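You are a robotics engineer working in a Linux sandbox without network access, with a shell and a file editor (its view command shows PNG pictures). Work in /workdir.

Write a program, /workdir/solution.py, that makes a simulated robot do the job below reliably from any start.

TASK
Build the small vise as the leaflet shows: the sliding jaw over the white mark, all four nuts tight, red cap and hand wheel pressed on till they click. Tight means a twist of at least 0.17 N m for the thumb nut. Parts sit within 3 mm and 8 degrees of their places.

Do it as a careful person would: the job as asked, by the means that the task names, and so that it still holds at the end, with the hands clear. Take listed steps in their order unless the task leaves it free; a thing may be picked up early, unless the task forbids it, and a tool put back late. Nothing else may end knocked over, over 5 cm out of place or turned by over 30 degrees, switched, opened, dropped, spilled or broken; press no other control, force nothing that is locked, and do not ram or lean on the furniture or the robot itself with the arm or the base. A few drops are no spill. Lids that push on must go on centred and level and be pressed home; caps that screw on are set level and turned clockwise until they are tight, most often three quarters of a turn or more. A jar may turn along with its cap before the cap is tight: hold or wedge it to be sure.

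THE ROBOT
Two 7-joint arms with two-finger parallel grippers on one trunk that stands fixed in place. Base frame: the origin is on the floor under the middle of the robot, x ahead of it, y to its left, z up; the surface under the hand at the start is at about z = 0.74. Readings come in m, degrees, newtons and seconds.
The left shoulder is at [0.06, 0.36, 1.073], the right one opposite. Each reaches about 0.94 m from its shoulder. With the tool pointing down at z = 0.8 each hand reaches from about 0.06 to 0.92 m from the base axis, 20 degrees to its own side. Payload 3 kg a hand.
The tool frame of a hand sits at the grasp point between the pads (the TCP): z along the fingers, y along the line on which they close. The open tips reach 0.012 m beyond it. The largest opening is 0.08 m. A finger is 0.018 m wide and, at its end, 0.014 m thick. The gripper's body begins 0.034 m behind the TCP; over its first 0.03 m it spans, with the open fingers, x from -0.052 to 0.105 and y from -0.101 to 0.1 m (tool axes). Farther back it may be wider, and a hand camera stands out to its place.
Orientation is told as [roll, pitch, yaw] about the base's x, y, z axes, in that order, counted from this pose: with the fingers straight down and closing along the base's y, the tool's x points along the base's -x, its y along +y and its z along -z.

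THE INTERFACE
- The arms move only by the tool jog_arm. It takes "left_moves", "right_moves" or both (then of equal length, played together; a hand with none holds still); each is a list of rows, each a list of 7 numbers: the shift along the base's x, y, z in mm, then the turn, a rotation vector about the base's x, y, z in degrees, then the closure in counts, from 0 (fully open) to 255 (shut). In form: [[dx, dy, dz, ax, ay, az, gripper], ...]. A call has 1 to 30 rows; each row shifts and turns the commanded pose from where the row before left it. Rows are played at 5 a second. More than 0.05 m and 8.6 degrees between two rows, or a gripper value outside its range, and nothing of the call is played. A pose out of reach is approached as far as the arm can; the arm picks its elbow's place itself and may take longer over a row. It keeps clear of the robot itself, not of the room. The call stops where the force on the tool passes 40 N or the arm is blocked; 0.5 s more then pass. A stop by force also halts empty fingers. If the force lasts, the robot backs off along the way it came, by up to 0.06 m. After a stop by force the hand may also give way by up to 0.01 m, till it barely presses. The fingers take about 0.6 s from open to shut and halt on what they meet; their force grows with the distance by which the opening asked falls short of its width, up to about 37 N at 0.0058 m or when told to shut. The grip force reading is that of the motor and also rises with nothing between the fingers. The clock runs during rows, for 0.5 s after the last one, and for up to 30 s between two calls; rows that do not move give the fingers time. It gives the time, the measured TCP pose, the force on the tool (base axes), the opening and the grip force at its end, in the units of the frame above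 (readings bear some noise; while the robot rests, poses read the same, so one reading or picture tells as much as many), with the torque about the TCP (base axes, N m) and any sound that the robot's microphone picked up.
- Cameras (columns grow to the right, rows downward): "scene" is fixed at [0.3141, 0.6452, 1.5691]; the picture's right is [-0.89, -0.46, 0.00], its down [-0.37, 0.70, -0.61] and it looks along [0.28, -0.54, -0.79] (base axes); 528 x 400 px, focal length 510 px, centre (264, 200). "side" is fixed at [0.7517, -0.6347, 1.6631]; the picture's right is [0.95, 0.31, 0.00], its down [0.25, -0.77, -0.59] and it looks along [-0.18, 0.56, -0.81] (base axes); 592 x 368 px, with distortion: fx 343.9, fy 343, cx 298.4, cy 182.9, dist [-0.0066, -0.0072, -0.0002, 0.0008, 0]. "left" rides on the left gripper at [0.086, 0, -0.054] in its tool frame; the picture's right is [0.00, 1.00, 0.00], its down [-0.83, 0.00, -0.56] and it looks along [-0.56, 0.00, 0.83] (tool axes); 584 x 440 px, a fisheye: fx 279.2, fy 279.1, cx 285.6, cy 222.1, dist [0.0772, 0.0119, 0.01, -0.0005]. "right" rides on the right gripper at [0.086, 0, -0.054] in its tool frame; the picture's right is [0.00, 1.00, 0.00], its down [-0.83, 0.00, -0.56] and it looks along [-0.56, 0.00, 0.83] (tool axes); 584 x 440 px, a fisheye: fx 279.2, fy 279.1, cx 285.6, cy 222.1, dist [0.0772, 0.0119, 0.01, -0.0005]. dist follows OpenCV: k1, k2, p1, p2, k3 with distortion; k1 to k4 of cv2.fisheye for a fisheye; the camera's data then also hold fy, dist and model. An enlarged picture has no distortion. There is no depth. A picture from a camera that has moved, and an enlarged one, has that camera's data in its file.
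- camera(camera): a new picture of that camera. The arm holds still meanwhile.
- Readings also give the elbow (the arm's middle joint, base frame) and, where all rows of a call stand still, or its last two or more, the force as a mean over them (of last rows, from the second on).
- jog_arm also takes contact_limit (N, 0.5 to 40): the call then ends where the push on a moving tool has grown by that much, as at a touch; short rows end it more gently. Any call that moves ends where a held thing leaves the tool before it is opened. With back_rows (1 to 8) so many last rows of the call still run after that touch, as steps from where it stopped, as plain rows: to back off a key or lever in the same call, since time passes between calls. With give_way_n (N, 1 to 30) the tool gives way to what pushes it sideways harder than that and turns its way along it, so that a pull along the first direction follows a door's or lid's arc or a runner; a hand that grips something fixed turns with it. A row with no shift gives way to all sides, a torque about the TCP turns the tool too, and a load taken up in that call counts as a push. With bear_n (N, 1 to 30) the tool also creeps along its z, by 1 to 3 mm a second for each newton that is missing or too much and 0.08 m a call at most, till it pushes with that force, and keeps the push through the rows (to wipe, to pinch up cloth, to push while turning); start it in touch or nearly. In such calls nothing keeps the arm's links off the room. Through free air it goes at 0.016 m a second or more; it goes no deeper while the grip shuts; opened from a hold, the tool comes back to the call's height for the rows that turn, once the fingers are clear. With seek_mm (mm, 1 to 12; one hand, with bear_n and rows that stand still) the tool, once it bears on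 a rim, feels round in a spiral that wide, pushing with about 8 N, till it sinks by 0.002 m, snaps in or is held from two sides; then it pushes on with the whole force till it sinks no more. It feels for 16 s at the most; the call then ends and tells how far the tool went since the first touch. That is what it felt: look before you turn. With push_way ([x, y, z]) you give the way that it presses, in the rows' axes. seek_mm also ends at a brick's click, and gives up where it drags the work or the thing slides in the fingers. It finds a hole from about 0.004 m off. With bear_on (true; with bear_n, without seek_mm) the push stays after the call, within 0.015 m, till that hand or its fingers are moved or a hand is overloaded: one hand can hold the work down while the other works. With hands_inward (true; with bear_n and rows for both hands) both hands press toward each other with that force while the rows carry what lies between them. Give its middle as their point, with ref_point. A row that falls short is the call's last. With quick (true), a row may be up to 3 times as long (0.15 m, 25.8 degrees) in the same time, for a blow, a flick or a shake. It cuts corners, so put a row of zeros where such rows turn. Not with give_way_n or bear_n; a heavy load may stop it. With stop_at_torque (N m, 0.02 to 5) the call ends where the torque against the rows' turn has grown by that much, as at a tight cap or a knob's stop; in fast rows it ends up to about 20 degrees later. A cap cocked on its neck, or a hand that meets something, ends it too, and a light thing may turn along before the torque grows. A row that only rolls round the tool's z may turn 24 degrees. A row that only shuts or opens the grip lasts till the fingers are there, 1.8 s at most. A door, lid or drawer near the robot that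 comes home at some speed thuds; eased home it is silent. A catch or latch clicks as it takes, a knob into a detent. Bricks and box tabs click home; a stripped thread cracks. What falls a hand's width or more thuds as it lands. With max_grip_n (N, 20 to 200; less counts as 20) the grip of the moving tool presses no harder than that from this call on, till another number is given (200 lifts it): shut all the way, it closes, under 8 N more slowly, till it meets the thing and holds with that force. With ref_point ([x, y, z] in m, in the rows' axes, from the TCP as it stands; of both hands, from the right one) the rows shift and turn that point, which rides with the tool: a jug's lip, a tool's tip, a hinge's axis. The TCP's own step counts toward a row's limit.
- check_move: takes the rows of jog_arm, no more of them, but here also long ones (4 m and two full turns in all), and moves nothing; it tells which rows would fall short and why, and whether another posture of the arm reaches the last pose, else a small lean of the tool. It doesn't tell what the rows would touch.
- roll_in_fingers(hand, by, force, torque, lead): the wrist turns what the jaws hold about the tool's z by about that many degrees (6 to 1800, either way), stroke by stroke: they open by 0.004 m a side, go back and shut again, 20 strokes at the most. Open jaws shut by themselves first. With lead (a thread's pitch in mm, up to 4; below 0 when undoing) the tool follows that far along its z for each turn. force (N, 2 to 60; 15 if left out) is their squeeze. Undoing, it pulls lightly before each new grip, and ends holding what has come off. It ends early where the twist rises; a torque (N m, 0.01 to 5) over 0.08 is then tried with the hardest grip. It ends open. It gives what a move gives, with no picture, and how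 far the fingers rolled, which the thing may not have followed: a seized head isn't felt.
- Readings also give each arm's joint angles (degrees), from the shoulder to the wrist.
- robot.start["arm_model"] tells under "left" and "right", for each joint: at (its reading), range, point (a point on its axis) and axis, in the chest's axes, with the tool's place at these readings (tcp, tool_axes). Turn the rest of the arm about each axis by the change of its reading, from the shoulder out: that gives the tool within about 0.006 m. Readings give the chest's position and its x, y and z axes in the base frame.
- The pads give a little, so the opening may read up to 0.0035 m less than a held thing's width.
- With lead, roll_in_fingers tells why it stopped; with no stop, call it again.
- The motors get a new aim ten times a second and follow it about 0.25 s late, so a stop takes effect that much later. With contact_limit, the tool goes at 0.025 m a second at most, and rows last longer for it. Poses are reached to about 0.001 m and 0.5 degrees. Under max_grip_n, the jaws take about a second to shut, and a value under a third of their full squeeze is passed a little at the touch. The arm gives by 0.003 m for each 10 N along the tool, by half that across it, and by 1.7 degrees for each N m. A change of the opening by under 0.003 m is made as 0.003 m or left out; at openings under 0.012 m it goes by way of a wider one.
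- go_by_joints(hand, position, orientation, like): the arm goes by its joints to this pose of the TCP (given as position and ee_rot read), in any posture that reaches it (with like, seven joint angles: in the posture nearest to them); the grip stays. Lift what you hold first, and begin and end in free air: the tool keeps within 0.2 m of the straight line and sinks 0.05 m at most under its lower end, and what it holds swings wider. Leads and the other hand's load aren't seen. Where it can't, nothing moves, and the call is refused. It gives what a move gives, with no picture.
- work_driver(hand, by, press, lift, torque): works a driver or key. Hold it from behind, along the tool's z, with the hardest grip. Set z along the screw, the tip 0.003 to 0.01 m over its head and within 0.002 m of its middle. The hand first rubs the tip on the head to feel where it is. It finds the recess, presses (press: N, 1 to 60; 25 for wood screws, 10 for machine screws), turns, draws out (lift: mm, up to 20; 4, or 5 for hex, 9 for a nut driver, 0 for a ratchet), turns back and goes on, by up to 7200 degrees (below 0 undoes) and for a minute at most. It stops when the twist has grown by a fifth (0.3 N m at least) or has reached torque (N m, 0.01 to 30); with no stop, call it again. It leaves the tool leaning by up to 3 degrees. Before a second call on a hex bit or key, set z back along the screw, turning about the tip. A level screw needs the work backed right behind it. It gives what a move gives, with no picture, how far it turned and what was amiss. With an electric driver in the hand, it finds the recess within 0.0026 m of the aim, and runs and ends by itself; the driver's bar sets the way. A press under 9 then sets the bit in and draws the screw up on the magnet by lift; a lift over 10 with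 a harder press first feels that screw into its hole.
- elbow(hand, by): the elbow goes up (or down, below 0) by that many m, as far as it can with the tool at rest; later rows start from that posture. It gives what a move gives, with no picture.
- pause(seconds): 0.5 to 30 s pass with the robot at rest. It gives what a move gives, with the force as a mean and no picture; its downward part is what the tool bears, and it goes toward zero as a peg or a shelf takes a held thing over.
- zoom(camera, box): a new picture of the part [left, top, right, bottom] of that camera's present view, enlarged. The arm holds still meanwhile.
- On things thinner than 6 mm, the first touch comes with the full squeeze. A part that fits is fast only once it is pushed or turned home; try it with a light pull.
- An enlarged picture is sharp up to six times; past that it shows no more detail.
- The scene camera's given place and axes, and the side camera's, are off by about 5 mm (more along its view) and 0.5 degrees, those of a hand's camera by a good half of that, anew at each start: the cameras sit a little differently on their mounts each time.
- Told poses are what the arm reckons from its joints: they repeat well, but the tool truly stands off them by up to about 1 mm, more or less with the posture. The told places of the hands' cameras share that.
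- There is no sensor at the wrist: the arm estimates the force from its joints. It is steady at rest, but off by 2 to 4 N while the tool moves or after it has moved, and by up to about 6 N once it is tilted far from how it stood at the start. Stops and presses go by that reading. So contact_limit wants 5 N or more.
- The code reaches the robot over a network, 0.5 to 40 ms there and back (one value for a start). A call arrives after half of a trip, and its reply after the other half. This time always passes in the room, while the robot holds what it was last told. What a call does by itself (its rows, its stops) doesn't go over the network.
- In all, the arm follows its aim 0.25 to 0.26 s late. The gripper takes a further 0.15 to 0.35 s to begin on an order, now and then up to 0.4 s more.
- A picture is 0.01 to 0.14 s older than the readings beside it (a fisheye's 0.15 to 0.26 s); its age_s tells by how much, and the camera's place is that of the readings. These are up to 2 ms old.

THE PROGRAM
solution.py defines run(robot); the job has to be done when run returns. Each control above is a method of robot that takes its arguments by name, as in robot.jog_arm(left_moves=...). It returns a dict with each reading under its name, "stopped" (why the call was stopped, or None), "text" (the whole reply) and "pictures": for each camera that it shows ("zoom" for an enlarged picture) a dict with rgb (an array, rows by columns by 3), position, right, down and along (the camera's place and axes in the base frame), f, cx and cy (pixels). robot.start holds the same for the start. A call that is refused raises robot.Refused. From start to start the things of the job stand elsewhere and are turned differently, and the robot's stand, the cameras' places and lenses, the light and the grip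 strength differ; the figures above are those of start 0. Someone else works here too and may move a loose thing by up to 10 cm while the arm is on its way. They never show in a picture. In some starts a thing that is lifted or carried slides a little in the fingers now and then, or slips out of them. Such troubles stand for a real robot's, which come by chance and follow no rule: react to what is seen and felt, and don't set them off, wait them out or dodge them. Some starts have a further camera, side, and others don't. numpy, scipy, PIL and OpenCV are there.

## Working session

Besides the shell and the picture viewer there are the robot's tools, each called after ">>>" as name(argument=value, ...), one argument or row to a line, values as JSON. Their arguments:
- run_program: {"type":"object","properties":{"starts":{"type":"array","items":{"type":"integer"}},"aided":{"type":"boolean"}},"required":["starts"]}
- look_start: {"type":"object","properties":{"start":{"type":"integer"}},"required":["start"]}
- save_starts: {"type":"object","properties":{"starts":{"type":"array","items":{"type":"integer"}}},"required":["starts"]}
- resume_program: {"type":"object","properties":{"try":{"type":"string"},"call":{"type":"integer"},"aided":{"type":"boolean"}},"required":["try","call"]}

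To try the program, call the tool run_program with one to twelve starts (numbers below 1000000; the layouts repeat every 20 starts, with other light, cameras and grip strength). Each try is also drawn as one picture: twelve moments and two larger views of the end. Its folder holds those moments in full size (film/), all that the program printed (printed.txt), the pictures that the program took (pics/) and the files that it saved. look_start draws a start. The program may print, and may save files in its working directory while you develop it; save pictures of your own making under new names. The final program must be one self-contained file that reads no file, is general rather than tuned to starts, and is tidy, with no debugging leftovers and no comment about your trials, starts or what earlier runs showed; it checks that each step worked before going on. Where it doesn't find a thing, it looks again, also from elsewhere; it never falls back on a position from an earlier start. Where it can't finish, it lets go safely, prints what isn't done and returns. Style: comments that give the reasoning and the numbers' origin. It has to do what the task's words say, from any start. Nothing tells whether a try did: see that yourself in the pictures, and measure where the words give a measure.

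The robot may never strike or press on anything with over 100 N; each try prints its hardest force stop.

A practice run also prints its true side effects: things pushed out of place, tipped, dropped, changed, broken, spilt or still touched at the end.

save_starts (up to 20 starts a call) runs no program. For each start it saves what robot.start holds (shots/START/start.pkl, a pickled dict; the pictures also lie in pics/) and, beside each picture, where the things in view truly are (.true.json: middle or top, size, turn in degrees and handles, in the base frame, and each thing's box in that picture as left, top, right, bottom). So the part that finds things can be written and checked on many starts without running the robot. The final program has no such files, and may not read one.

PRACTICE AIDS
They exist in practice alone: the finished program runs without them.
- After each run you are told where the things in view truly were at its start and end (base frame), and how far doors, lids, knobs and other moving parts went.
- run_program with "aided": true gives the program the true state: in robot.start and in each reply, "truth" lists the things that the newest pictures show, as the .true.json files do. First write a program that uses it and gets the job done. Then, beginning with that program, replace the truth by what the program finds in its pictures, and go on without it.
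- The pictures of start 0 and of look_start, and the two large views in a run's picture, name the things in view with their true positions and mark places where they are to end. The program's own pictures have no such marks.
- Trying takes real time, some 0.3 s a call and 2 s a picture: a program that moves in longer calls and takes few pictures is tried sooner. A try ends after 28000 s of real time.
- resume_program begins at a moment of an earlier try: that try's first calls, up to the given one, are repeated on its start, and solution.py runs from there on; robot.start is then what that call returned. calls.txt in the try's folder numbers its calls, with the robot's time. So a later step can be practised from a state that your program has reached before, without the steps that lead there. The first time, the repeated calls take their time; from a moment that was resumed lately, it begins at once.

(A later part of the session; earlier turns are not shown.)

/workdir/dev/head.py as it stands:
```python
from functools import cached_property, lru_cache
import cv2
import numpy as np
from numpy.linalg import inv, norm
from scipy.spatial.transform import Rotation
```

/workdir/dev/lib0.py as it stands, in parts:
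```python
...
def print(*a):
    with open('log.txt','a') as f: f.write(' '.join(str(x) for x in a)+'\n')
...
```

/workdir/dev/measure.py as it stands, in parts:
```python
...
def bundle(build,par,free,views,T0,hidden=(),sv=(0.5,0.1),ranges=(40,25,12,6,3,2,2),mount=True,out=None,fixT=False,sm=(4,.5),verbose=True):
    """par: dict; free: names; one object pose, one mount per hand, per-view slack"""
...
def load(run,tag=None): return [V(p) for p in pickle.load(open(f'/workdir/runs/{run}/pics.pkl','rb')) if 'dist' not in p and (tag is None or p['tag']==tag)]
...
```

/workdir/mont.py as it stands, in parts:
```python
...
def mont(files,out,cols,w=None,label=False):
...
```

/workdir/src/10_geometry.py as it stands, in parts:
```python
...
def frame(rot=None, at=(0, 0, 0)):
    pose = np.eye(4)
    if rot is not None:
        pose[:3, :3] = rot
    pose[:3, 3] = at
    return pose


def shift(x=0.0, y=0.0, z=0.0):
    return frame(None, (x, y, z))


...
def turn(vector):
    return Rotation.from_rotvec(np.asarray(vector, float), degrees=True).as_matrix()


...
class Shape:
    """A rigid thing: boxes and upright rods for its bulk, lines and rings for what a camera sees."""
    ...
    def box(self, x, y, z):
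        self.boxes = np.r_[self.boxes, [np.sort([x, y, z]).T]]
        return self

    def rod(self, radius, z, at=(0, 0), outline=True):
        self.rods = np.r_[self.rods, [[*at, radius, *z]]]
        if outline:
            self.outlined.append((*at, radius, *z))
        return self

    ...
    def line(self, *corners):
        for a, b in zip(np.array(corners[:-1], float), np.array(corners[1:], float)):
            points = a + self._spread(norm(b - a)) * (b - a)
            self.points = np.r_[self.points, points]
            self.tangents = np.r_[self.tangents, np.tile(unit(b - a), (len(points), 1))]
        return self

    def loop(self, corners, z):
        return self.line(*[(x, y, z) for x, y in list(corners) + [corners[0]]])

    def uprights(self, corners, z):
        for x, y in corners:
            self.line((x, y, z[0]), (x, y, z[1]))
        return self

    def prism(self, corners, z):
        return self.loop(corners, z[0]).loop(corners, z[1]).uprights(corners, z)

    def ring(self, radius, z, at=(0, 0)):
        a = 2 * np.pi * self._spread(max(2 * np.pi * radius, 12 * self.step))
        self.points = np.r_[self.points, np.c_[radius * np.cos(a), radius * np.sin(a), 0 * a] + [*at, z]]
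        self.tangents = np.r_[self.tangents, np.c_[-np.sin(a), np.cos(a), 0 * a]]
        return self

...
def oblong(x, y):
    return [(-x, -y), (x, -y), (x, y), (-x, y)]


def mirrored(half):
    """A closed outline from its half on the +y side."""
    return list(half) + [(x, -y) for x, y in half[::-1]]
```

View /workdir/pics/m.png

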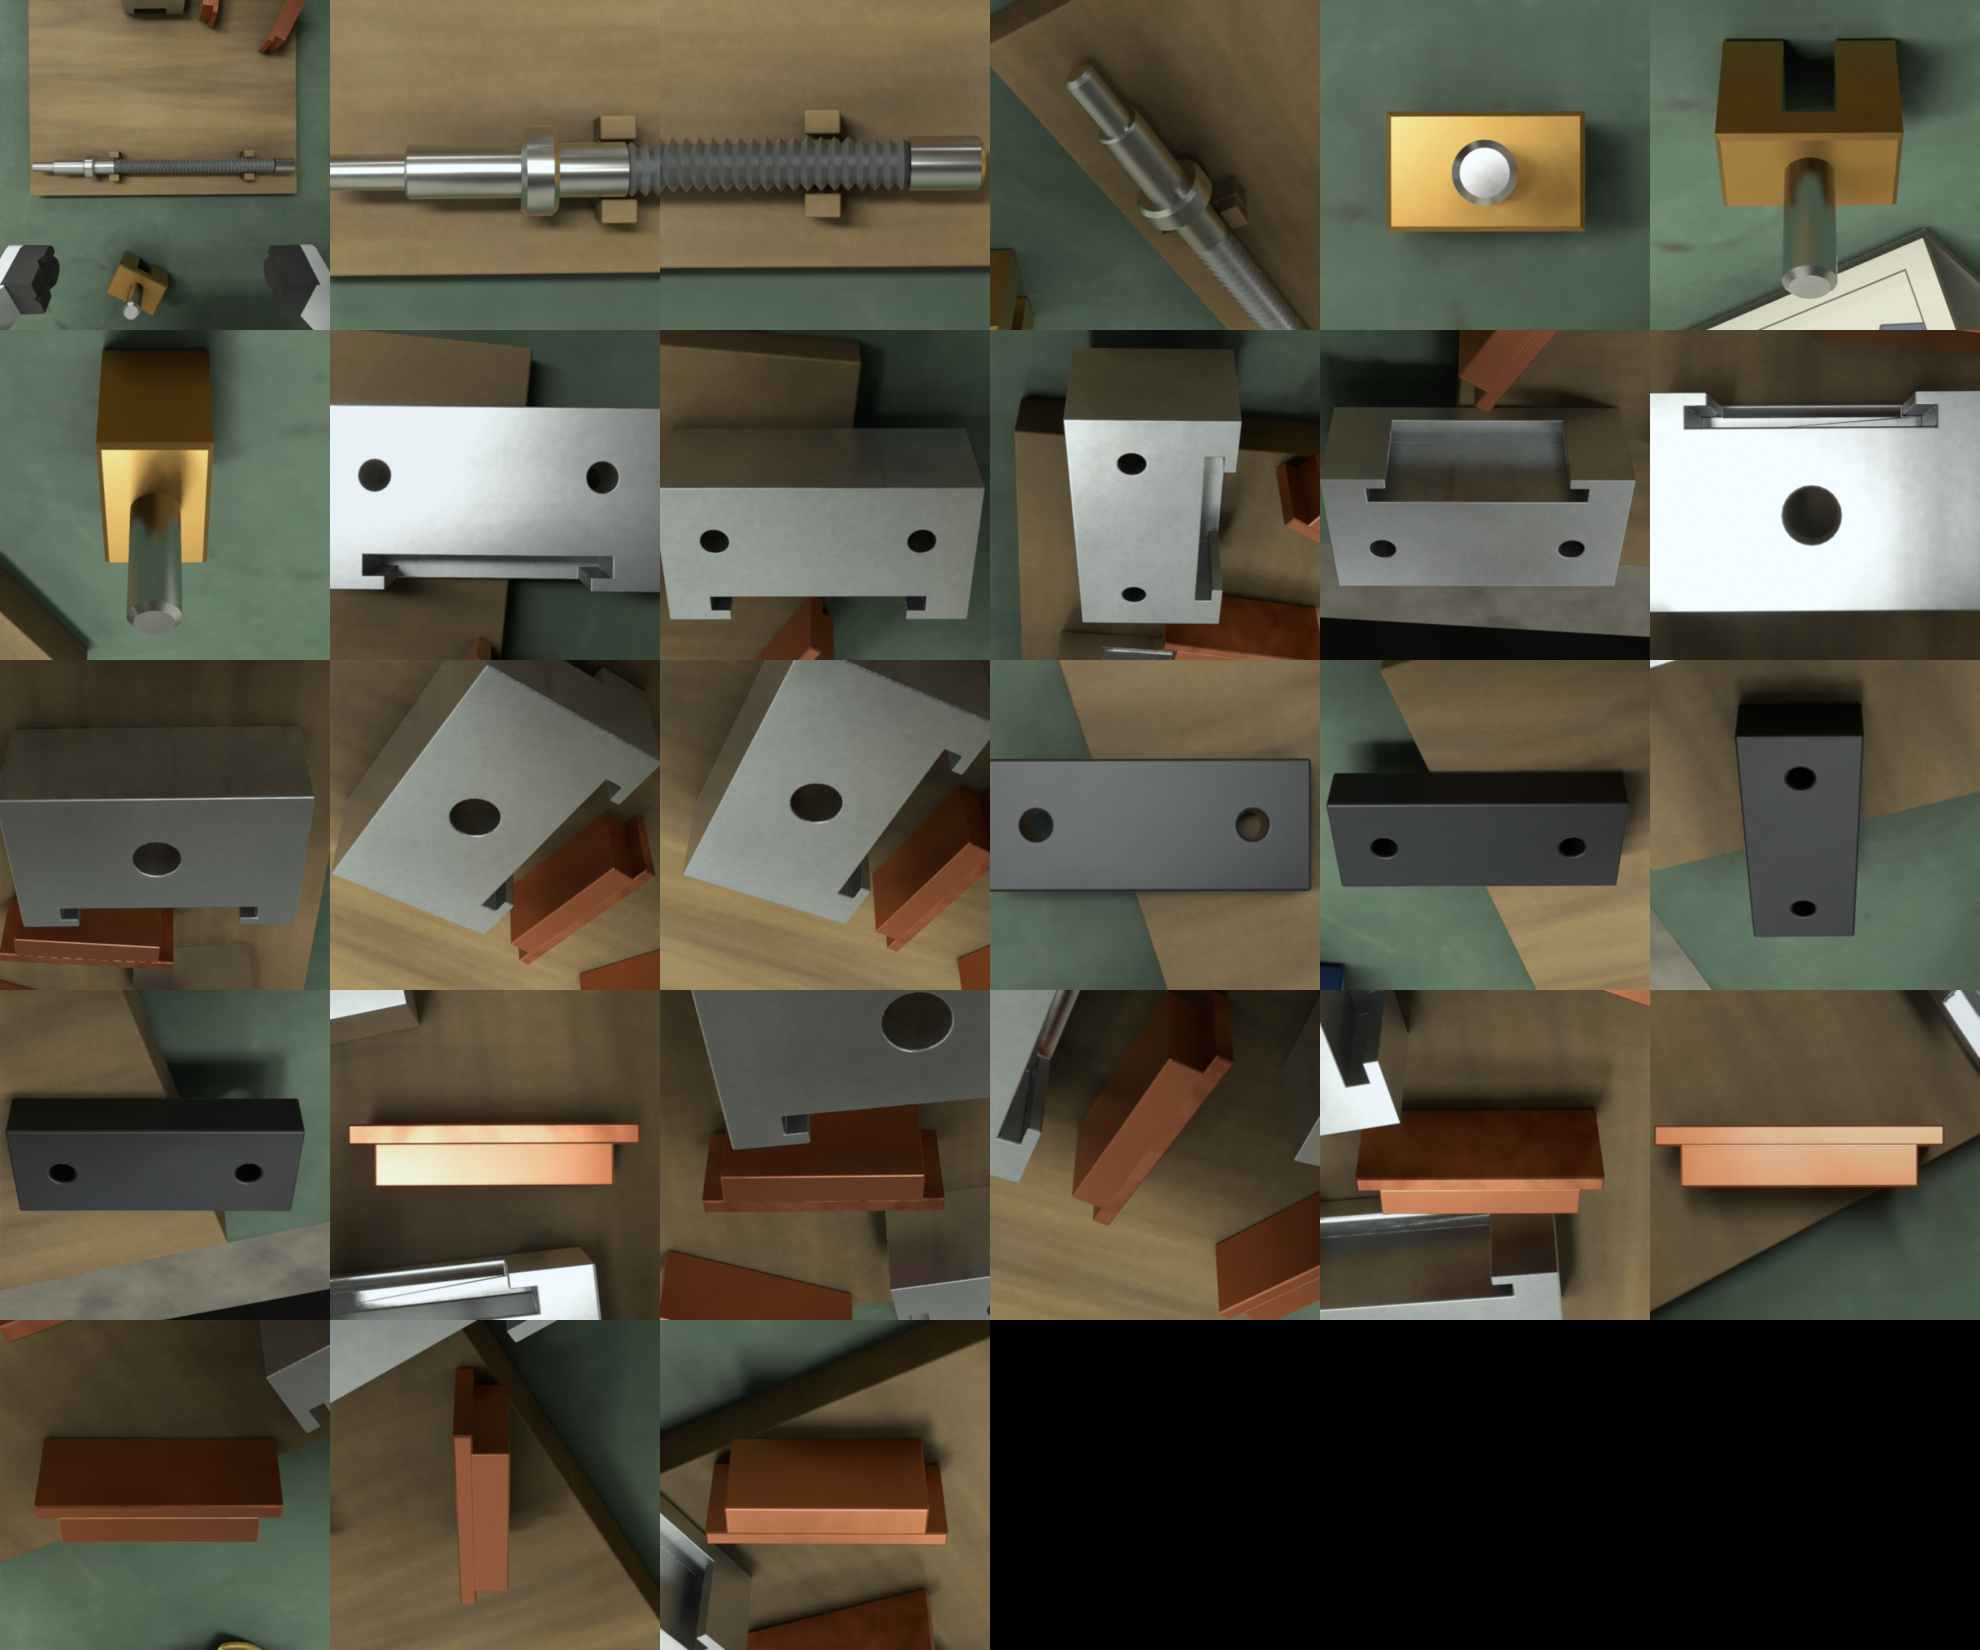

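```bash
cd /workdir && cat > dev/m2.py <<'E'
exec(open('/workdir/dev/measure.py').read())
def jaw(p):
    g=type('P',(),p); s=Shape(1.5)
    half=[(g.back,g.w),(g.front,g.w),(g.front,g.lip),(g.s1,g.lip),(g.s1,g.sw),(g.s0,g.sw)]
    o=mirrored(half)
    s.box((g.back,g.s0),(-g.w,g.w),(0,g.h)).box((g.back,g.front),(-g.w,g.w),(0,g.floor))
    for k in (-1,1):
        s.box((g.back,g.front),(k*g.sw,k*g.w),(0,g.h)).box((g.s1,g.front),(k*g.lip,k*g.w),(0,g.h))
    s.loop(o,g.h)
    rect=[(g.back,-g.w),(g.front,-g.w),(g.front,g.w),(g.back,g.w)]
    s.loop(rect,0).uprights(rect,(0,g.h)).uprights([(g.front,g.lip),(g.front,-g.lip)],(g.floor,g.h)).line((g.front,-g.lip,g.floor),(g.front,g.lip,g.floor))
    for y in ((g.hy,-g.hy) if g.hy else (0,)): s.ring(g.hr,g.h,(0,y))
    return s
def keep(p):
    g=type('P',(),p); s=Shape(1.5)
    s.box((-g.l,g.l),(-g.w,g.w),(0,g.h)).prism(oblong(g.l,g.w),(0,g.h))
    for y in (g.hy,-g.hy): s.ring(g.hr,g.h,(0,y))
    return s
def face(p):
    g=type('P',(),p); s=Shape(1.5)
    s.box((0,g.t0),(-g.w0,g.w0),(0,g.h)).box((0,g.t1),(-g.w1,g.w1),(0,g.h))
    return s.prism(mirrored([(0,g.w0),(g.t0,g.w0),(g.t0,g.w1),(g.t1,g.w1)]),(0,g.h))
def saddle(p):
    g=type('P',(),p); s=Shape(1.5)
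    s.box((-g.l,g.l),(-g.w,g.w),(g.sh,g.h)).rod(g.r,(g.h,g.top-g.ch)).ring(g.r,g.top-g.ch).ring(g.r2,g.top).ring(g.r,g.h)
    s.loop(oblong(g.l,g.w),g.h)
    for k in (-1,1):
        s.box((-g.l,g.l),(k*g.sw,k*g.w),(0,g.h))
        s.line((k*g.l,-g.w,g.h),(k*g.l,-g.w,0),(k*g.l,-g.sw,0),(k*g.l,-g.sw,g.sh),(k*g.l,g.sw,g.sh),(k*g.l,g.sw,0),(k*g.l,g.w,0),(k*g.l,g.w,g.h)).line((-g.l,k*g.w,0),(g.l,k*g.w,0))
    return s
if __name__=='__main__':
    ps=pickle.load(open(f'/workdir/runs/005_start11/pics.pkl','rb'))
    seen=set()
    for p in ps:
        for t in p['truth'] or []:
            k=str({a:b for a,b in t.items() if a not in('box','boxes')})
            if (t['name'],str(t.get('middle'))) not in seen: seen.add((t['name'],str(t.get('middle')))); print(k[:250])
E
python dev/m2.py
```

```text
{'name': 'blue vise bed', 'centre': [0.505, 0.042, 0.779], 'size': [0.2, 0.084, 0.079], 'yaw': -25.0, 'tilt': 0, 'foot_top_z': [0.74, 0.819]}
{'name': 'vise spindle', 'centre': [0.534, 0.309, 0.77], 'size': [0.02, 0.02, 0.21], 'yaw': -180.0, 'tilt': 90, 'foot_top_z': [0.76, 0.78]}
{'name': 'bronze saddle', 'centre': [0.633, 0.287, 0.773], 'size': [0.026, 0.043, 0.066], 'yaw': -26.0, 'tilt': 0, 'foot_top_z': [0.74, 0.806]}
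{'name': 'fixed jaw', 'centre': [0.349, 0.415, 0.771], 'size': [0.042, 0.08, 0.03], 'yaw': 6.0, 'tilt': 0, 'foot_top_z': [0.756, 0.786]}
{'name': 'sliding jaw', 'centre': [0.364, 0.301, 0.771], 'size': [0.05, 0.08, 0.03], 'yaw': -90.0, 'tilt': 0, 'foot_top_z': [0.756, 0.786]}
{'name': 'spindle keep', 'centre': [0.363, 0.201, 0.763], 'size': [0.032, 0.08, 0.014], 'yaw': 162.0, 'tilt': 0, 'foot_top_z': [0.756, 0.77]}
{'name': 'copper jaw face', 'centre': [0.387, 0.348, 0.768], 'size': [0.012, 0.056, 0.024], 'yaw': -96.0, 'tilt': 0, 'foot_top_z': [0.756, 0.78]}
{'name': 'thumb nut', 'centre': [0.508, -0.197, 0.763], 'size': [0.025, 0.024, 0.015], 'yaw': 32.0, 'tilt': 0, 'foot_top_z': [0.756, 0.771]}
{'name': 'retaining cap', 'centre': [0.313, -0.216, 0.747], 'size': [0.022, 0.022, 0.014], 'yaw': 14.0, 'tilt': 0, 'foot_top_z': [0.74, 0.754]}
{'name': 'hand wheel', 'centre': [0.579, -0.303, 0.774], 'size': [0.054, 0.054, 0.026], 'yaw': -90.0, 'tilt': 90, 'foot_top_z': [0.747, 0.801]}
{'name': 'jaw board', 'centre': [0.434, 0.308, 0.754], 'size': [0.23, 0.25, 0.029], 'yaw': -90.0, 'tilt': 0, 'foot_top_z': [0.74, 0.769]}
{'name': 'yellow polishing cloth', 'centre': [0.529, 0.537, 0.759], 'corners': [[0.426, 0.517, 0.751], [0.63, 0.484, 0.746], [0.665, 0.52, 0.741], [0.42, 0.611, 0.741]], 'top_z': 0.798, 'own_corners': [[0.665, 0.52, 0.741], [0.541, 0.496, 0.741], [0.
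{'name': 'vise leaflet', 'centre': [0.839, 0.102, 0.873], 'size': [0.42, 0.193, 0.265], 'yaw': -79.0, 'tilt': 0, 'foot_top_z': [0.74, 1.005]}
{'name': 'fittings board', 'centre': [0.511, -0.244, 0.748], 'size': [0.17, 0.25, 0.016], 'yaw': -104.0, 'tilt': 0, 'foot_top_z': [0.74, 0.756]}
{'name': 'blue work t-shirt', 'centre': [0.523, -0.503, 0.793], 'corners': [[0.447, -0.604, 0.742], [0.548, -0.613, 0.757], [0.58, -0.41, 0.861], [0.45, -0.385, 0.758]], 'top_z': 0.889, 'own_corners': [[0.442, -0.486, 0.742], [0.465, -0.484, 0.741], 
```

```bash
cd /workdir && cat > dev/m3.py <<'E'
__name__='x'
exec(open('/workdir/dev/m2.py').read())
R='005_start11'
def P(c,yaw,off=0): return frame(turn(yaw*Z),c)@shift(off)
J=dict(back=-16,front=26,w=40,lip=23.5,s0=18,s1=23,sw=29,h=30,floor=6,hy=26,hr=3.7)
rg=(50,30,20,12,8,6,6,4,3,2,2)
print('fixed'); bundle(jaw,J,[k for k in J if k!='w'],load(R,'fixed'),P((349,415,756),6,-5),ranges=rg,out='pics/f1.png')
J=dict(back=-25,front=25,w=40,lip=23.5,s0=17,s1=22,sw=29,h=30,floor=6,hy=0,hr=7)
print('slide'); bundle(jaw,J,[k for k in J if k not in('w','hy')],load(R,'slide'),P((364,301,756),90,0),ranges=rg,out='pics/f2.png')
K=dict(l=16,w=40,h=14,hy=26,hr=3.7)
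print('keep'); bundle(keep,K,[k for k in K if k not in('w',)],load(R,'keep'),P((363,201,756),162,0),ranges=rg,out='pics/f3.png')
F=dict(t0=3.5,t1=12,w0=28,w1=23,h=24)
print('face'); bundle(face,F,[k for k in F if k!='w0'],load(R,'face')[4:],P((414,409,756),62,-6),ranges=rg,out='pics/f4.png')
S=dict(l=13,w=21.5,sh=22,h=36,r=6,r2=4.5,ch=1.5,top=66,sw=6.5)
print('saddle'); bundle(saddle,S,[k for k in S if k!='top'],load(R,'saddle'),P((633,287,740),-26,0),ranges=rg,out='pics/f5.png')
mont([f'pics/f{i}.png' for i in range(1,6)],'pics/m.png',1)
E
python dev/m3.py
```

```text
fixed
median px 0.26 n 1141 pose [345.13 414.24 755.19] [0.04 0.11 5.78]
mount [ 0.01  0.29 -0.12  0.1   0.41 -0.11] [0. 0. 0. 0. 0. 0.] view rms [0.14 0.15 0.37 0.06 0.06 0.12]
back=-15.92(0.05)  front=26.06(0.05)  lip=23.66(0.04)  s0=18.08(0.05)  s1=23.02(0.08)  sw=28.64(0.07)  h=29.93(0.07)  floor=5.74(0.09)  hy=26.05(0.04)  hr=3.62(0.03)
slide
median px 0.15 n 1039 pose [364.85 298.35 753.56] [ 0.3   0.09 90.33]
mount [ 1.35 -0.46  0.89  0.28  0.13  0.29] [0. 0. 0. 0. 0. 0.] view rms [0.02 0.19 0.29 0.05 0.05 0.06]
back=-21.94(0.05)  front=28.05(0.07)  lip=23.69(0.08)  s0=20.11(0.06)  s1=25.09(0.08)  sw=28.56(0.07)  h=29.63(0.09)  floor=3.09(1.18)  hr=6.50(0.03)
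keep
median px 0.24 n 875 pose [363.65 200.71 754.5 ] [ -0.33   0.34 161.9 ]
mount [ 1.84 -2.33 -1.06 -0.47  0.14  0.18] [0. 0. 0. 0. 0. 0.] view rms [0.11 0.47 0.75 0.04 0.03 0.05]
l=15.91(0.02)  h=13.73(0.06)  hy=26.13(0.05)  hr=3.85(0.03)
face
median px 0.28 n 611 pose [412.79 403.89 756.44] [ 0.02 -0.54 62.62]
mount [ 0.15  0.78 -0.91  0.09  0.55 -0.43] [0. 0. 0. 0. 0. 0.] view rms [0.16 0.1  0.21 0.02 0.03 0.07]
t0=3.31(0.05)  t1=11.65(0.04)  w1=22.72(0.04)  h=23.57(0.09)
saddle
median px 0.29 n 586 pose [633.28 287.99 736.3 ] [  1.04  -1.83 -26.79]
mount [-1.39 -5.38 -6.06 -0.45  0.56  1.56] [0. 0. 0. 0. 0. 0.] view rms [0.08 0.14 0.24 0.03 0.02 0.06]
l=13.36(0.04)  w=22.04(0.06)  sh=22.00(3.00)  h=33.67(0.08)  r=6.23(0.03)  r2=4.80(0.04)  ch=1.73(0.14)  sw=6.54(0.06)
```

View /workdir/pics/m.png

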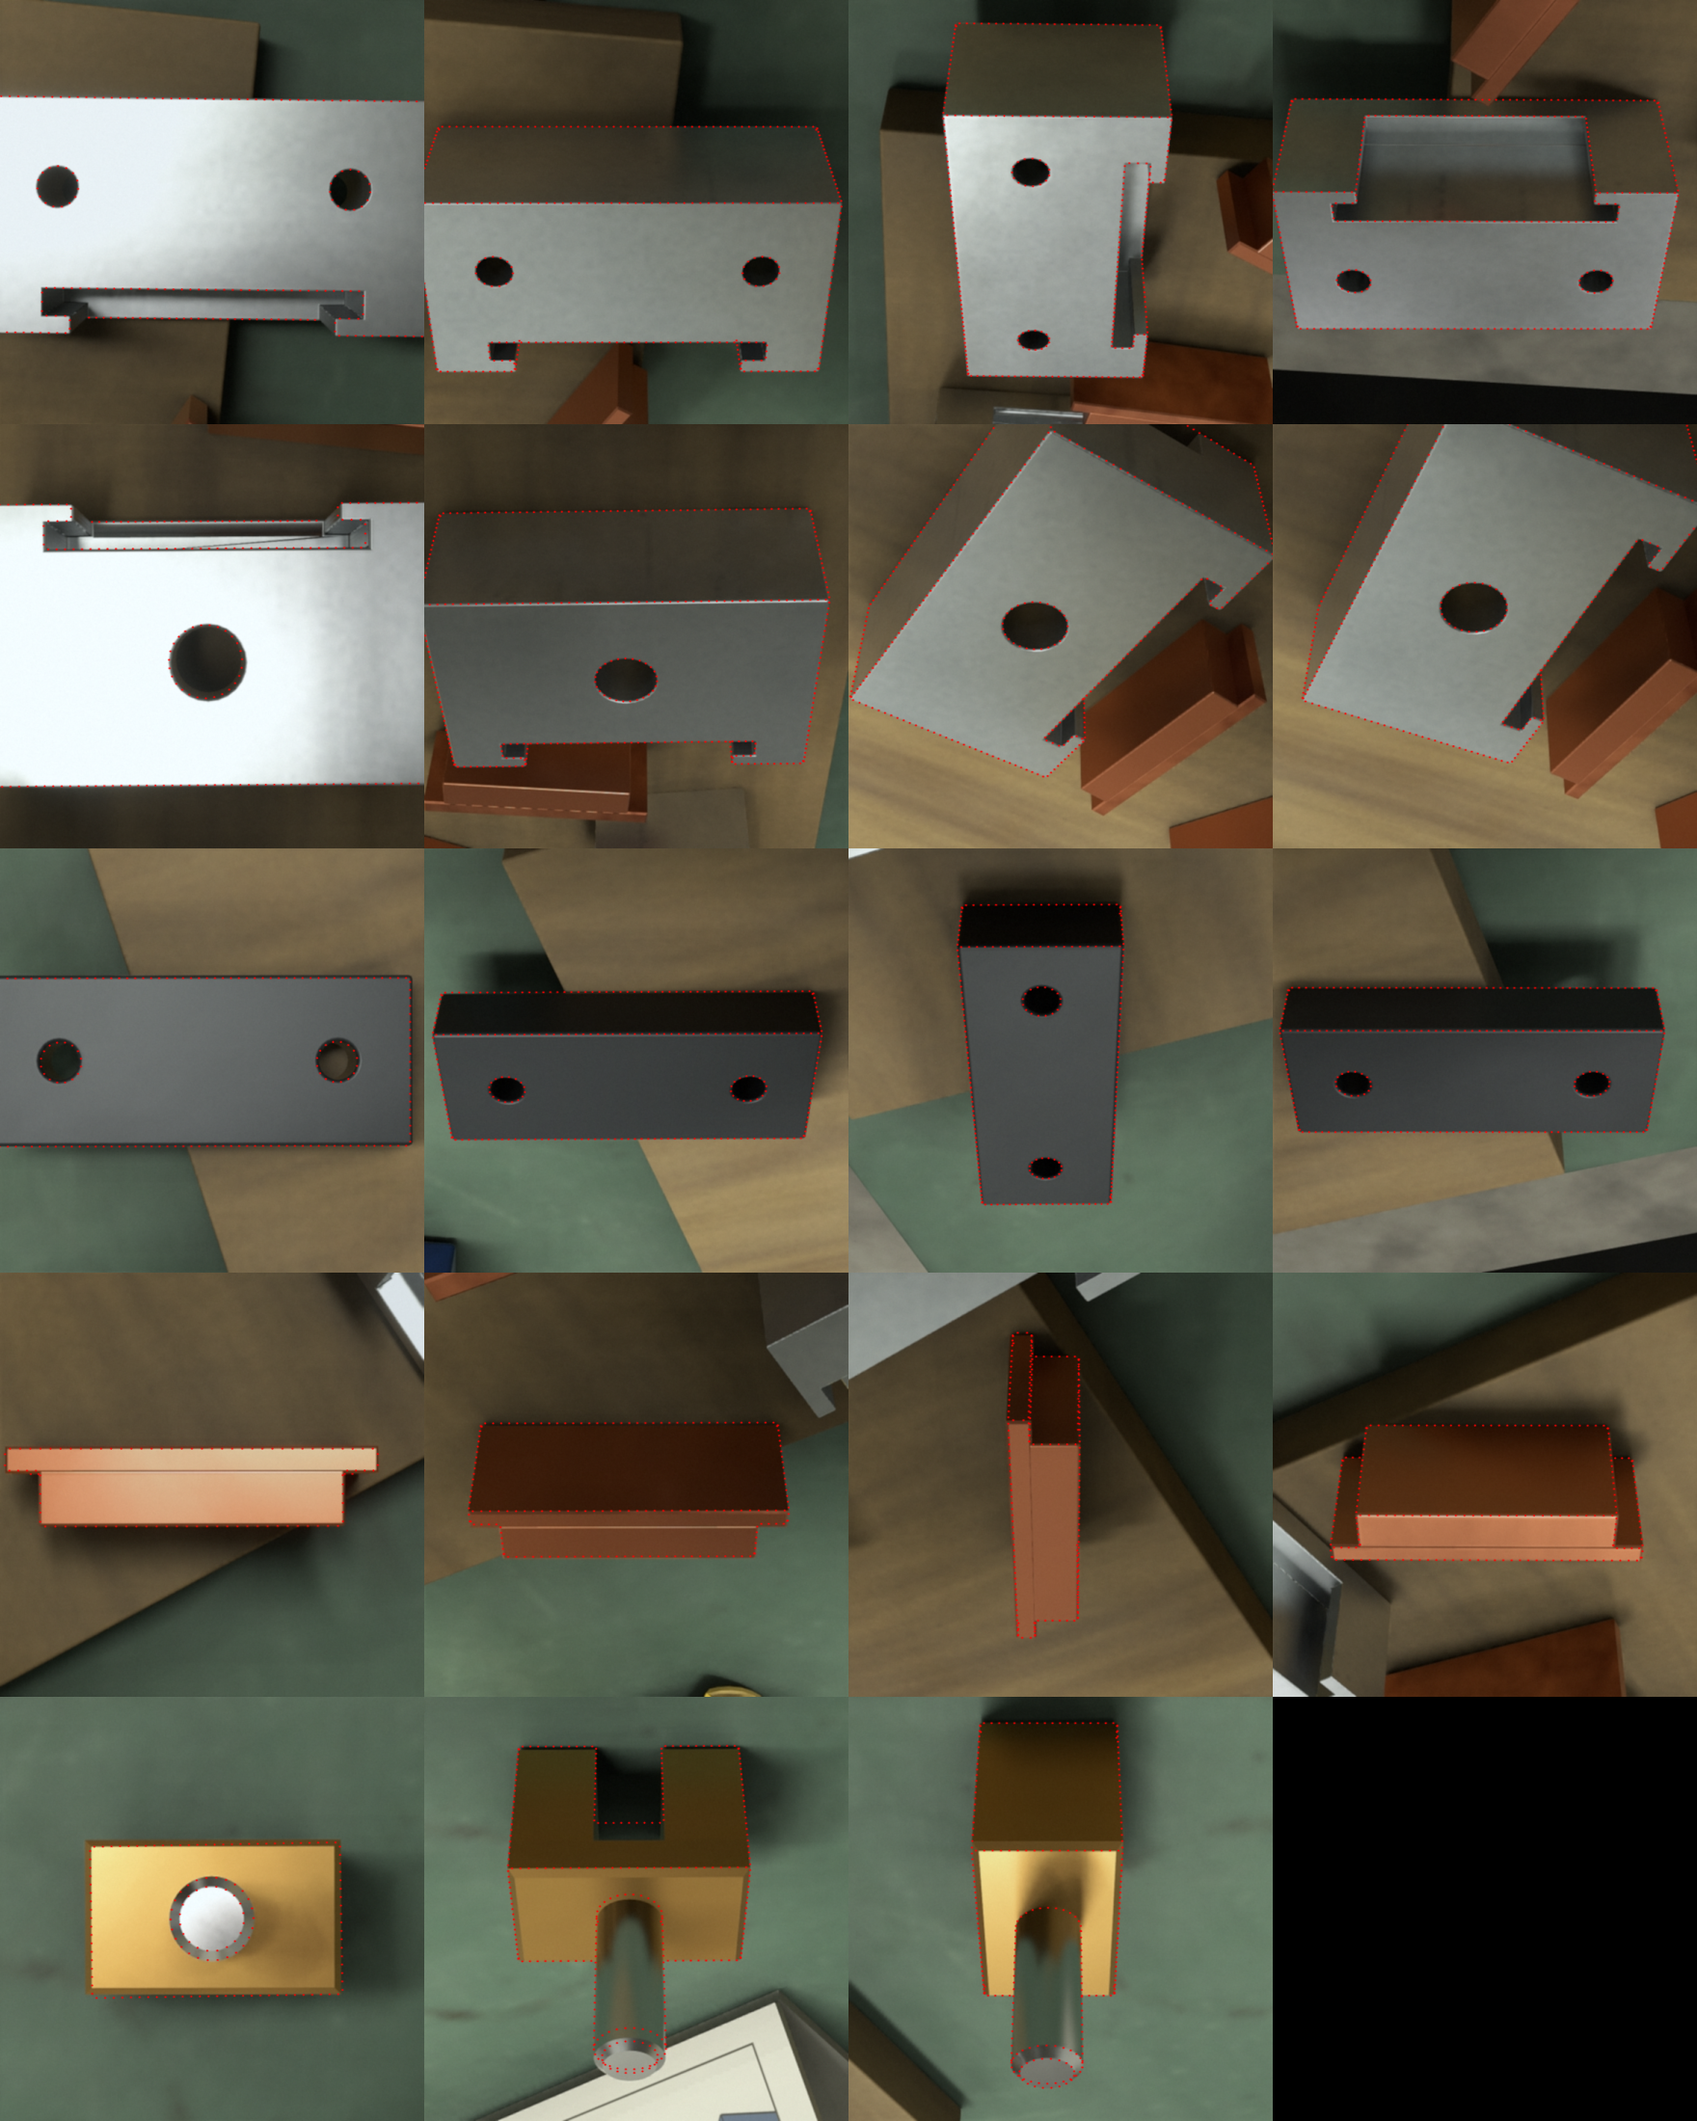

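```bash
cd /workdir && cat > dev/m4.py <<'E'
__name__='x'
exec(open('/workdir/dev/m2.py').read())
R='005_start11'
def P(c,yaw,off=0): return frame(turn(yaw*Z),c)@shift(off)
def saddle(p):
    g=type('P',(),p); s=Shape(1.5)
    s.box((-g.l,g.l),(-g.w,g.w),(g.sh,g.h-g.c)).box((g.c-g.l,g.l-g.c),(g.c-g.w,g.w-g.c),(g.sh,g.h)).rod(g.r,(g.h,g.top-g.ch)).ring(g.r,g.top-g.ch).ring(g.r2,g.top).ring(g.r,g.h)
    s.loop(oblong(g.l,g.w),g.h-g.c).loop(oblong(g.l-g.c,g.w-g.c),g.h)
    for k in (-1,1):
        s.box((-g.l,g.l),(k*g.sw,k*g.w),(0,g.h-g.c))
        s.line((k*g.l,-g.w,g.h-g.c),(k*g.l,-g.w,0),(k*g.l,-g.sw,0),(k*g.l,-g.sw,g.sh),(k*g.l,g.sw,g.sh),(k*g.l,g.sw,0),(k*g.l,g.w,0),(k*g.l,g.w,g.h-g.c)).line((-g.l,k*g.w,0),(g.l,k*g.w,0))
    return s
rg=(30,20,12,8,6,6,4,3,2,2)
S=dict(l=13,w=21.5,sh=24.5,h=32,r=6,r2=4.5,ch=1.5,top=66,sw=6.5,c=1)
print('saddle'); bundle(saddle,S,[k for k in S if k!='l'],load(R,'saddle'),P((633,287,739),-26,0),ranges=rg,out='pics/f1.png',sm=(1,.4))
ims=[v.rgb[:,:,::-1].copy() for t in ('nut','cap','wheel') for v in load(R,t)]+[v.rgb[:,:,::-1].copy() for v in load('006_start8','nut')]
mont(ims,'pics/f2.png',5,264)
mont([f'pics/f{i}.png' for i in range(1,3)],'pics/m.png',1)
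im=cv2.imread('pics/m.png'); a=cv2.imread('pics/f1.png'); b=cv2.imread('pics/f2.png'); cv2.imwrite('pics/m.png',np.vstack([a,b]))
E
python dev/m4.py
```

```text
saddle
median px 0.17 n 838 pose [633.93 287.03 740.87] [ -0.01  -0.12 -26.18]
mount [ 0.98 -0.35  0.01  0.13  0.15  0.12] [0. 0. 0. 0. 0. 0.] view rms [0.32 0.32 0.52 0.06 0.09 0.05]
w=21.49(0.03)  sh=24.59(0.13)  h=32.66(0.10)  r=5.96(0.02)  r2=4.48(0.04)  ch=0.60(0.20)  top=66.24(0.23)  sw=6.39(0.05)  c=1.18(0.02)
```

View /workdir/pics/m.png

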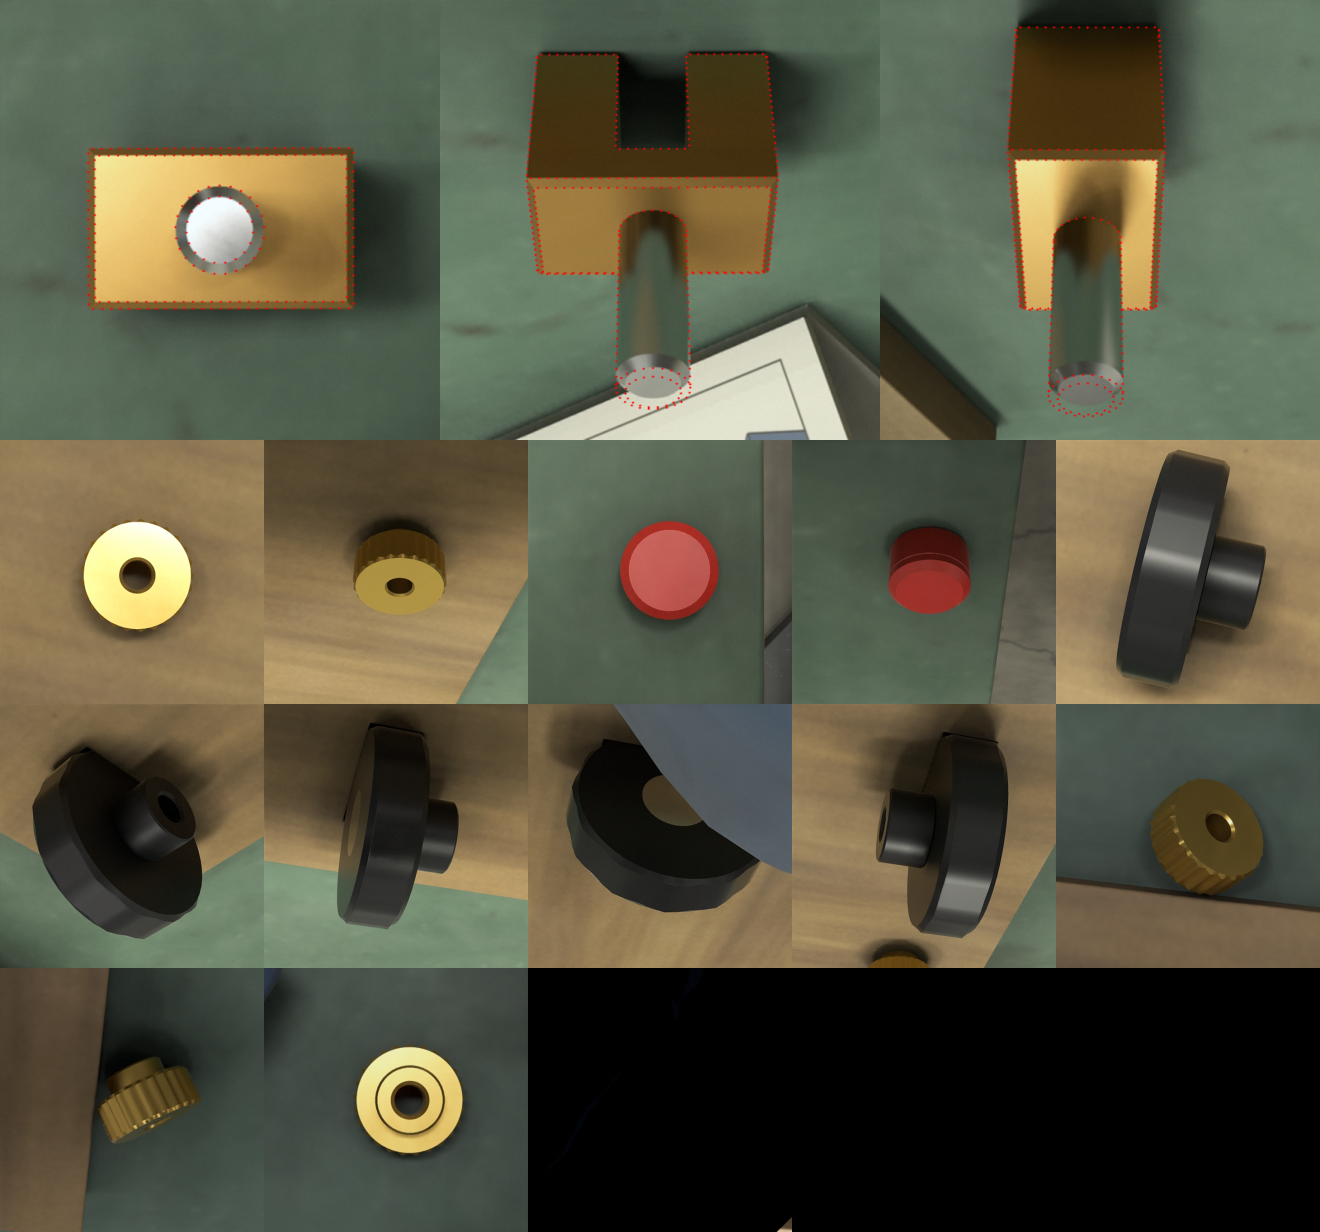

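```bash
cd /workdir && cat > dev/m5.py <<'E'
__name__='x'
exec(open('/workdir/dev/m2.py').read())
R='005_start11'
def P(c,yaw,off=0): return frame(turn(yaw*Z),c)@shift(off)
def nut(p):
    g=type('P',(),p); s=Shape(1)
    return s.rod(g.r,(g.z,g.h)).rod(g.hub,(0,g.z)).ring(g.r,g.z).ring(g.r,g.h).ring(g.hub,0).ring(g.hole,0).ring(g.hole,g.h).ring(g.hub,g.z)
def cap(p):
    g=type('P',(),p); s=Shape(1)
    return s.rod(g.r,(0,g.z)).rod(g.r2,(0,g.h),outline=False).ring(g.r,0).ring(g.r,g.z).ring(g.r2,g.h)
def wheel(p):
    g=type('P',(),p); s=Shape(1.5)
    s.rod(g.r,(g.z+g.c,g.h-g.c)).rod(g.r-g.c,(g.z,g.h),outline=False).rod(g.hub,(0,g.z)).ring(g.r,g.z+g.c).ring(g.r,g.h-g.c).ring(g.r-g.c,g.z).ring(g.r-g.c,g.h).ring(g.hub,0).ring(g.hub,g.z).ring(g.hole,0).ring(g.disc,g.h)
    k=s.points[:,1]>-17; s.points=s.points[k]; s.tangents=s.tangents[k]
    return s
def spindle(p):
    g=type('P',(),p); s=Shape(1.5)
    s.rod(g.r,(g.t1,g.j)).rod(g.r,(g.end,g.t0)).rod(g.r,(g.t0,g.t1),outline=False).rod(g.rc,(-g.c,g.c)).rod(g.rs,(g.j,g.tip))
    for r,z in ((g.r,g.end),(g.r,g.t0),(g.r,g.t1),(g.rc,-g.c),(g.rc,g.c),(g.r,g.j),(g.rs,g.tip)): s.ring(r,z)
    return s
rg=(40,30,20,12,8,6,6,4,3,2,2)
N=dict(r=12,z=5,h=15,hub=7.3,hole=4)
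bundle(nut,N,['z','h','hole'],load(R,'nut'),P((508,-197,756),0),ranges=rg,out='pics/f1.png',sm=(1,.4))
C=dict(r=11,z=12,h=14,r2=9)
bundle(cap,C,['z','h','r2'],load(R,'cap'),P((313,-216,740),0),ranges=rg,out='pics/f2.png',sm=(1,.4))
W=dict(r=26.7,z=12,h=26,c=1.5,hub=10,hole=4.5,disc=10)
a=np.radians(-104); ax=np.array([np.cos(a),np.sin(a),0])
T=frame(np.c_[np.cross(Z,ax),Z,ax],np.array([579,-303,774])-13*ax)
vs=load(R,'wheel'); del vs[3]
bundle(wheel,W,[k for k in W if k!='r'],vs,T,ranges=rg,out='pics/f3.png',sm=(2,.4))
S=dict(r=6,t1=-19,t0=-146,end=-162,j=30,tip=48,c=4,rc=10,rs=4)
ax=-Y
T=frame(np.c_[np.cross(Z,ax),Z,ax],np.array([534,309,770])+57*ax)
bundle(spindle,S,[k for k in S if k!='r'],load(R,'spindle'),T,ranges=rg,out='pics/f4.png',sm=(2,.4))
i=[cv2.imread(f'pics/f{k}.png') for k in (1,2,3,4)]
cv2.imwrite('pics/m.png',cv2.resize(np.vstack([np.hstack(i[:2]),i[2],i[3]]),None,fx=.8,fy=.8,interpolation=cv2.INTER_AREA))
E
python dev/m5.py
```

```text
median px 0.12 n 261 pose [ 509.87 -196.33  755.21] [ 0.14 -0.45 -8.82]
mount [-0.    0.55  0.1  -0.29  0.05  0.02] [0. 0. 0. 0. 0. 0.] view rms [0.01 0.07 0.15 0.01 0.   0.  ]
z=4.81(0.14)  h=14.92(0.17)  hole=4.07(0.03)
median px 0.19 n 310 pose [ 311.67 -216.89  741.82] [0.56 0.23 7.7 ]
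mount [-0.    0.19  0.04 -0.1   0.02 -0.02] [0. 0. 0. 0. 0. 0.] view rms [0.07 0.03 0.05 0.   0.01 0.  ]
z=11.96(0.17)  h=13.93(0.18)  r2=8.99(0.03)
median px 0.52 n 904 pose [ 583.06 -290.73  773.87] [ 90.39  -2.05 -19.64]
mount [-0.59  0.89  1.62  0.06 -0.13  0.19] [0. 0. 0. 0. 0. 0.] view rms [0.35 0.16 0.43 0.02 0.09 0.06]
z=12.15(0.12)  h=26.02(0.25)  c=1.47(0.02)  hub=9.51(0.04)  hole=5.04(0.08)  disc=8.92(0.20)
median px 0.57 n 446 pose [534.43 250.34 769.44] [90.79  1.81 -0.64]
mount [ 0.91 -1.85 -1.35  0.04  0.09  0.08] [0. 0. 0. 0. 0. 0.] view rms [0.31 0.12 0.17 0.01 0.04 0.03]
t1=-19.02(0.15)  t0=-146.99(0.70)  end=-162.69(0.81)  j=29.02(0.22)  tip=48.27(0.35)  c=3.96(0.06)  rc=10.08(0.07)  rs=3.89(0.05)
```

View /workdir/pics/m.png

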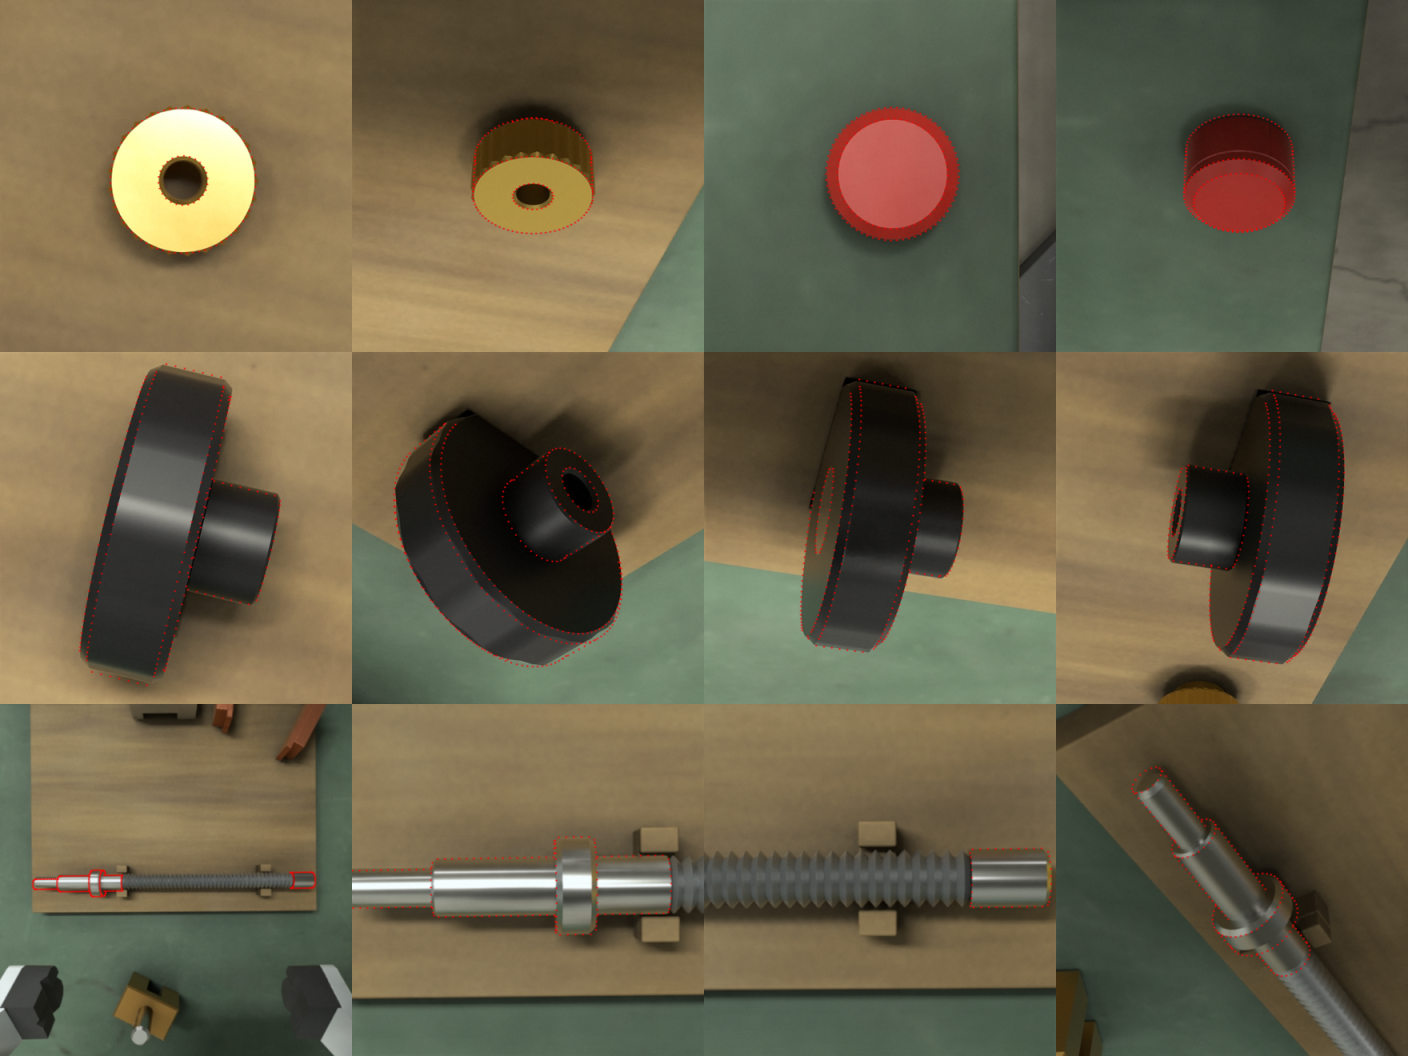

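```bash
cd /workdir
cat > /tmp/a.py <<'E'
exec(open('/workdir/dev/measure.py').read())
ims=[]
for run in ('010_start4','010_start10'):
    for t in ('fingers','fingerA','fingers2'):
        v=[v for v in load(run,t) if v.p['hand']==('left' if run[-1]=='4' else 'right')][0]; ims.append(v.rgb[:,:,::-1].copy()); print(t,v.f,v.c,v.p.get('gap'))
mont(ims,'pics/m.png',3,584)
E
python /tmp/a.py; cat solution.py
```

```text
fingers 360.2 [291.5 201.9] None
fingerA 736.8 [ 766. -128.] None
fingers2 674.2 [291.6 -48.9] 0.0234
fingers 360.2 [291.5 201.9] None
fingerA 736.8 [ 766. -128.] None
fingers2 674.2 [291.6 -48.9] 0.0236
import sys; sys.path.insert(0,'/workdir/dev')
from lib0 import *
def run(robot):
    b=B(robot)
    t=things(robot.start,'blue vise bed')[0]
    c=np.array(t['centre'])
    for h,o,s in (('left','right',1),('right','left',-1)):
        b.go(o,[0.4,-0.5*s,1.1],rpy([0,0,0]))
        first=True
        for rot in ([0,0,0],[0,25,0],[0,0,60*s],[0,0,-60*s],[0,25,-100*s],[0,0,-120*s],[0,0,-180*s]):
            b.view(h,c,0.26,rot,()); b.last=robot.pause(seconds=.5)
            b.shot(h,2.4,'bed')
            if first:
                first=False
                b.shot(h,1.7,'fingers',c=(286,268))
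                b.shot(h,4,'fingerA',c=(145,345)); b.shot(h,4,'fingerB',c=(427,345))
                b.jog(h,[[0,0,0,0,0,0,180]]); b.last=robot.pause(seconds=1)
                b.shot(h,3,'fingers2',c=(286,340)); b.pics[-1]['gap']=b.last[h+'_finger_gap']
        b.go(h,b.pose(h)[0]+[0,0,.05],rpy([0,0,-90*s]))
    b.save()
```

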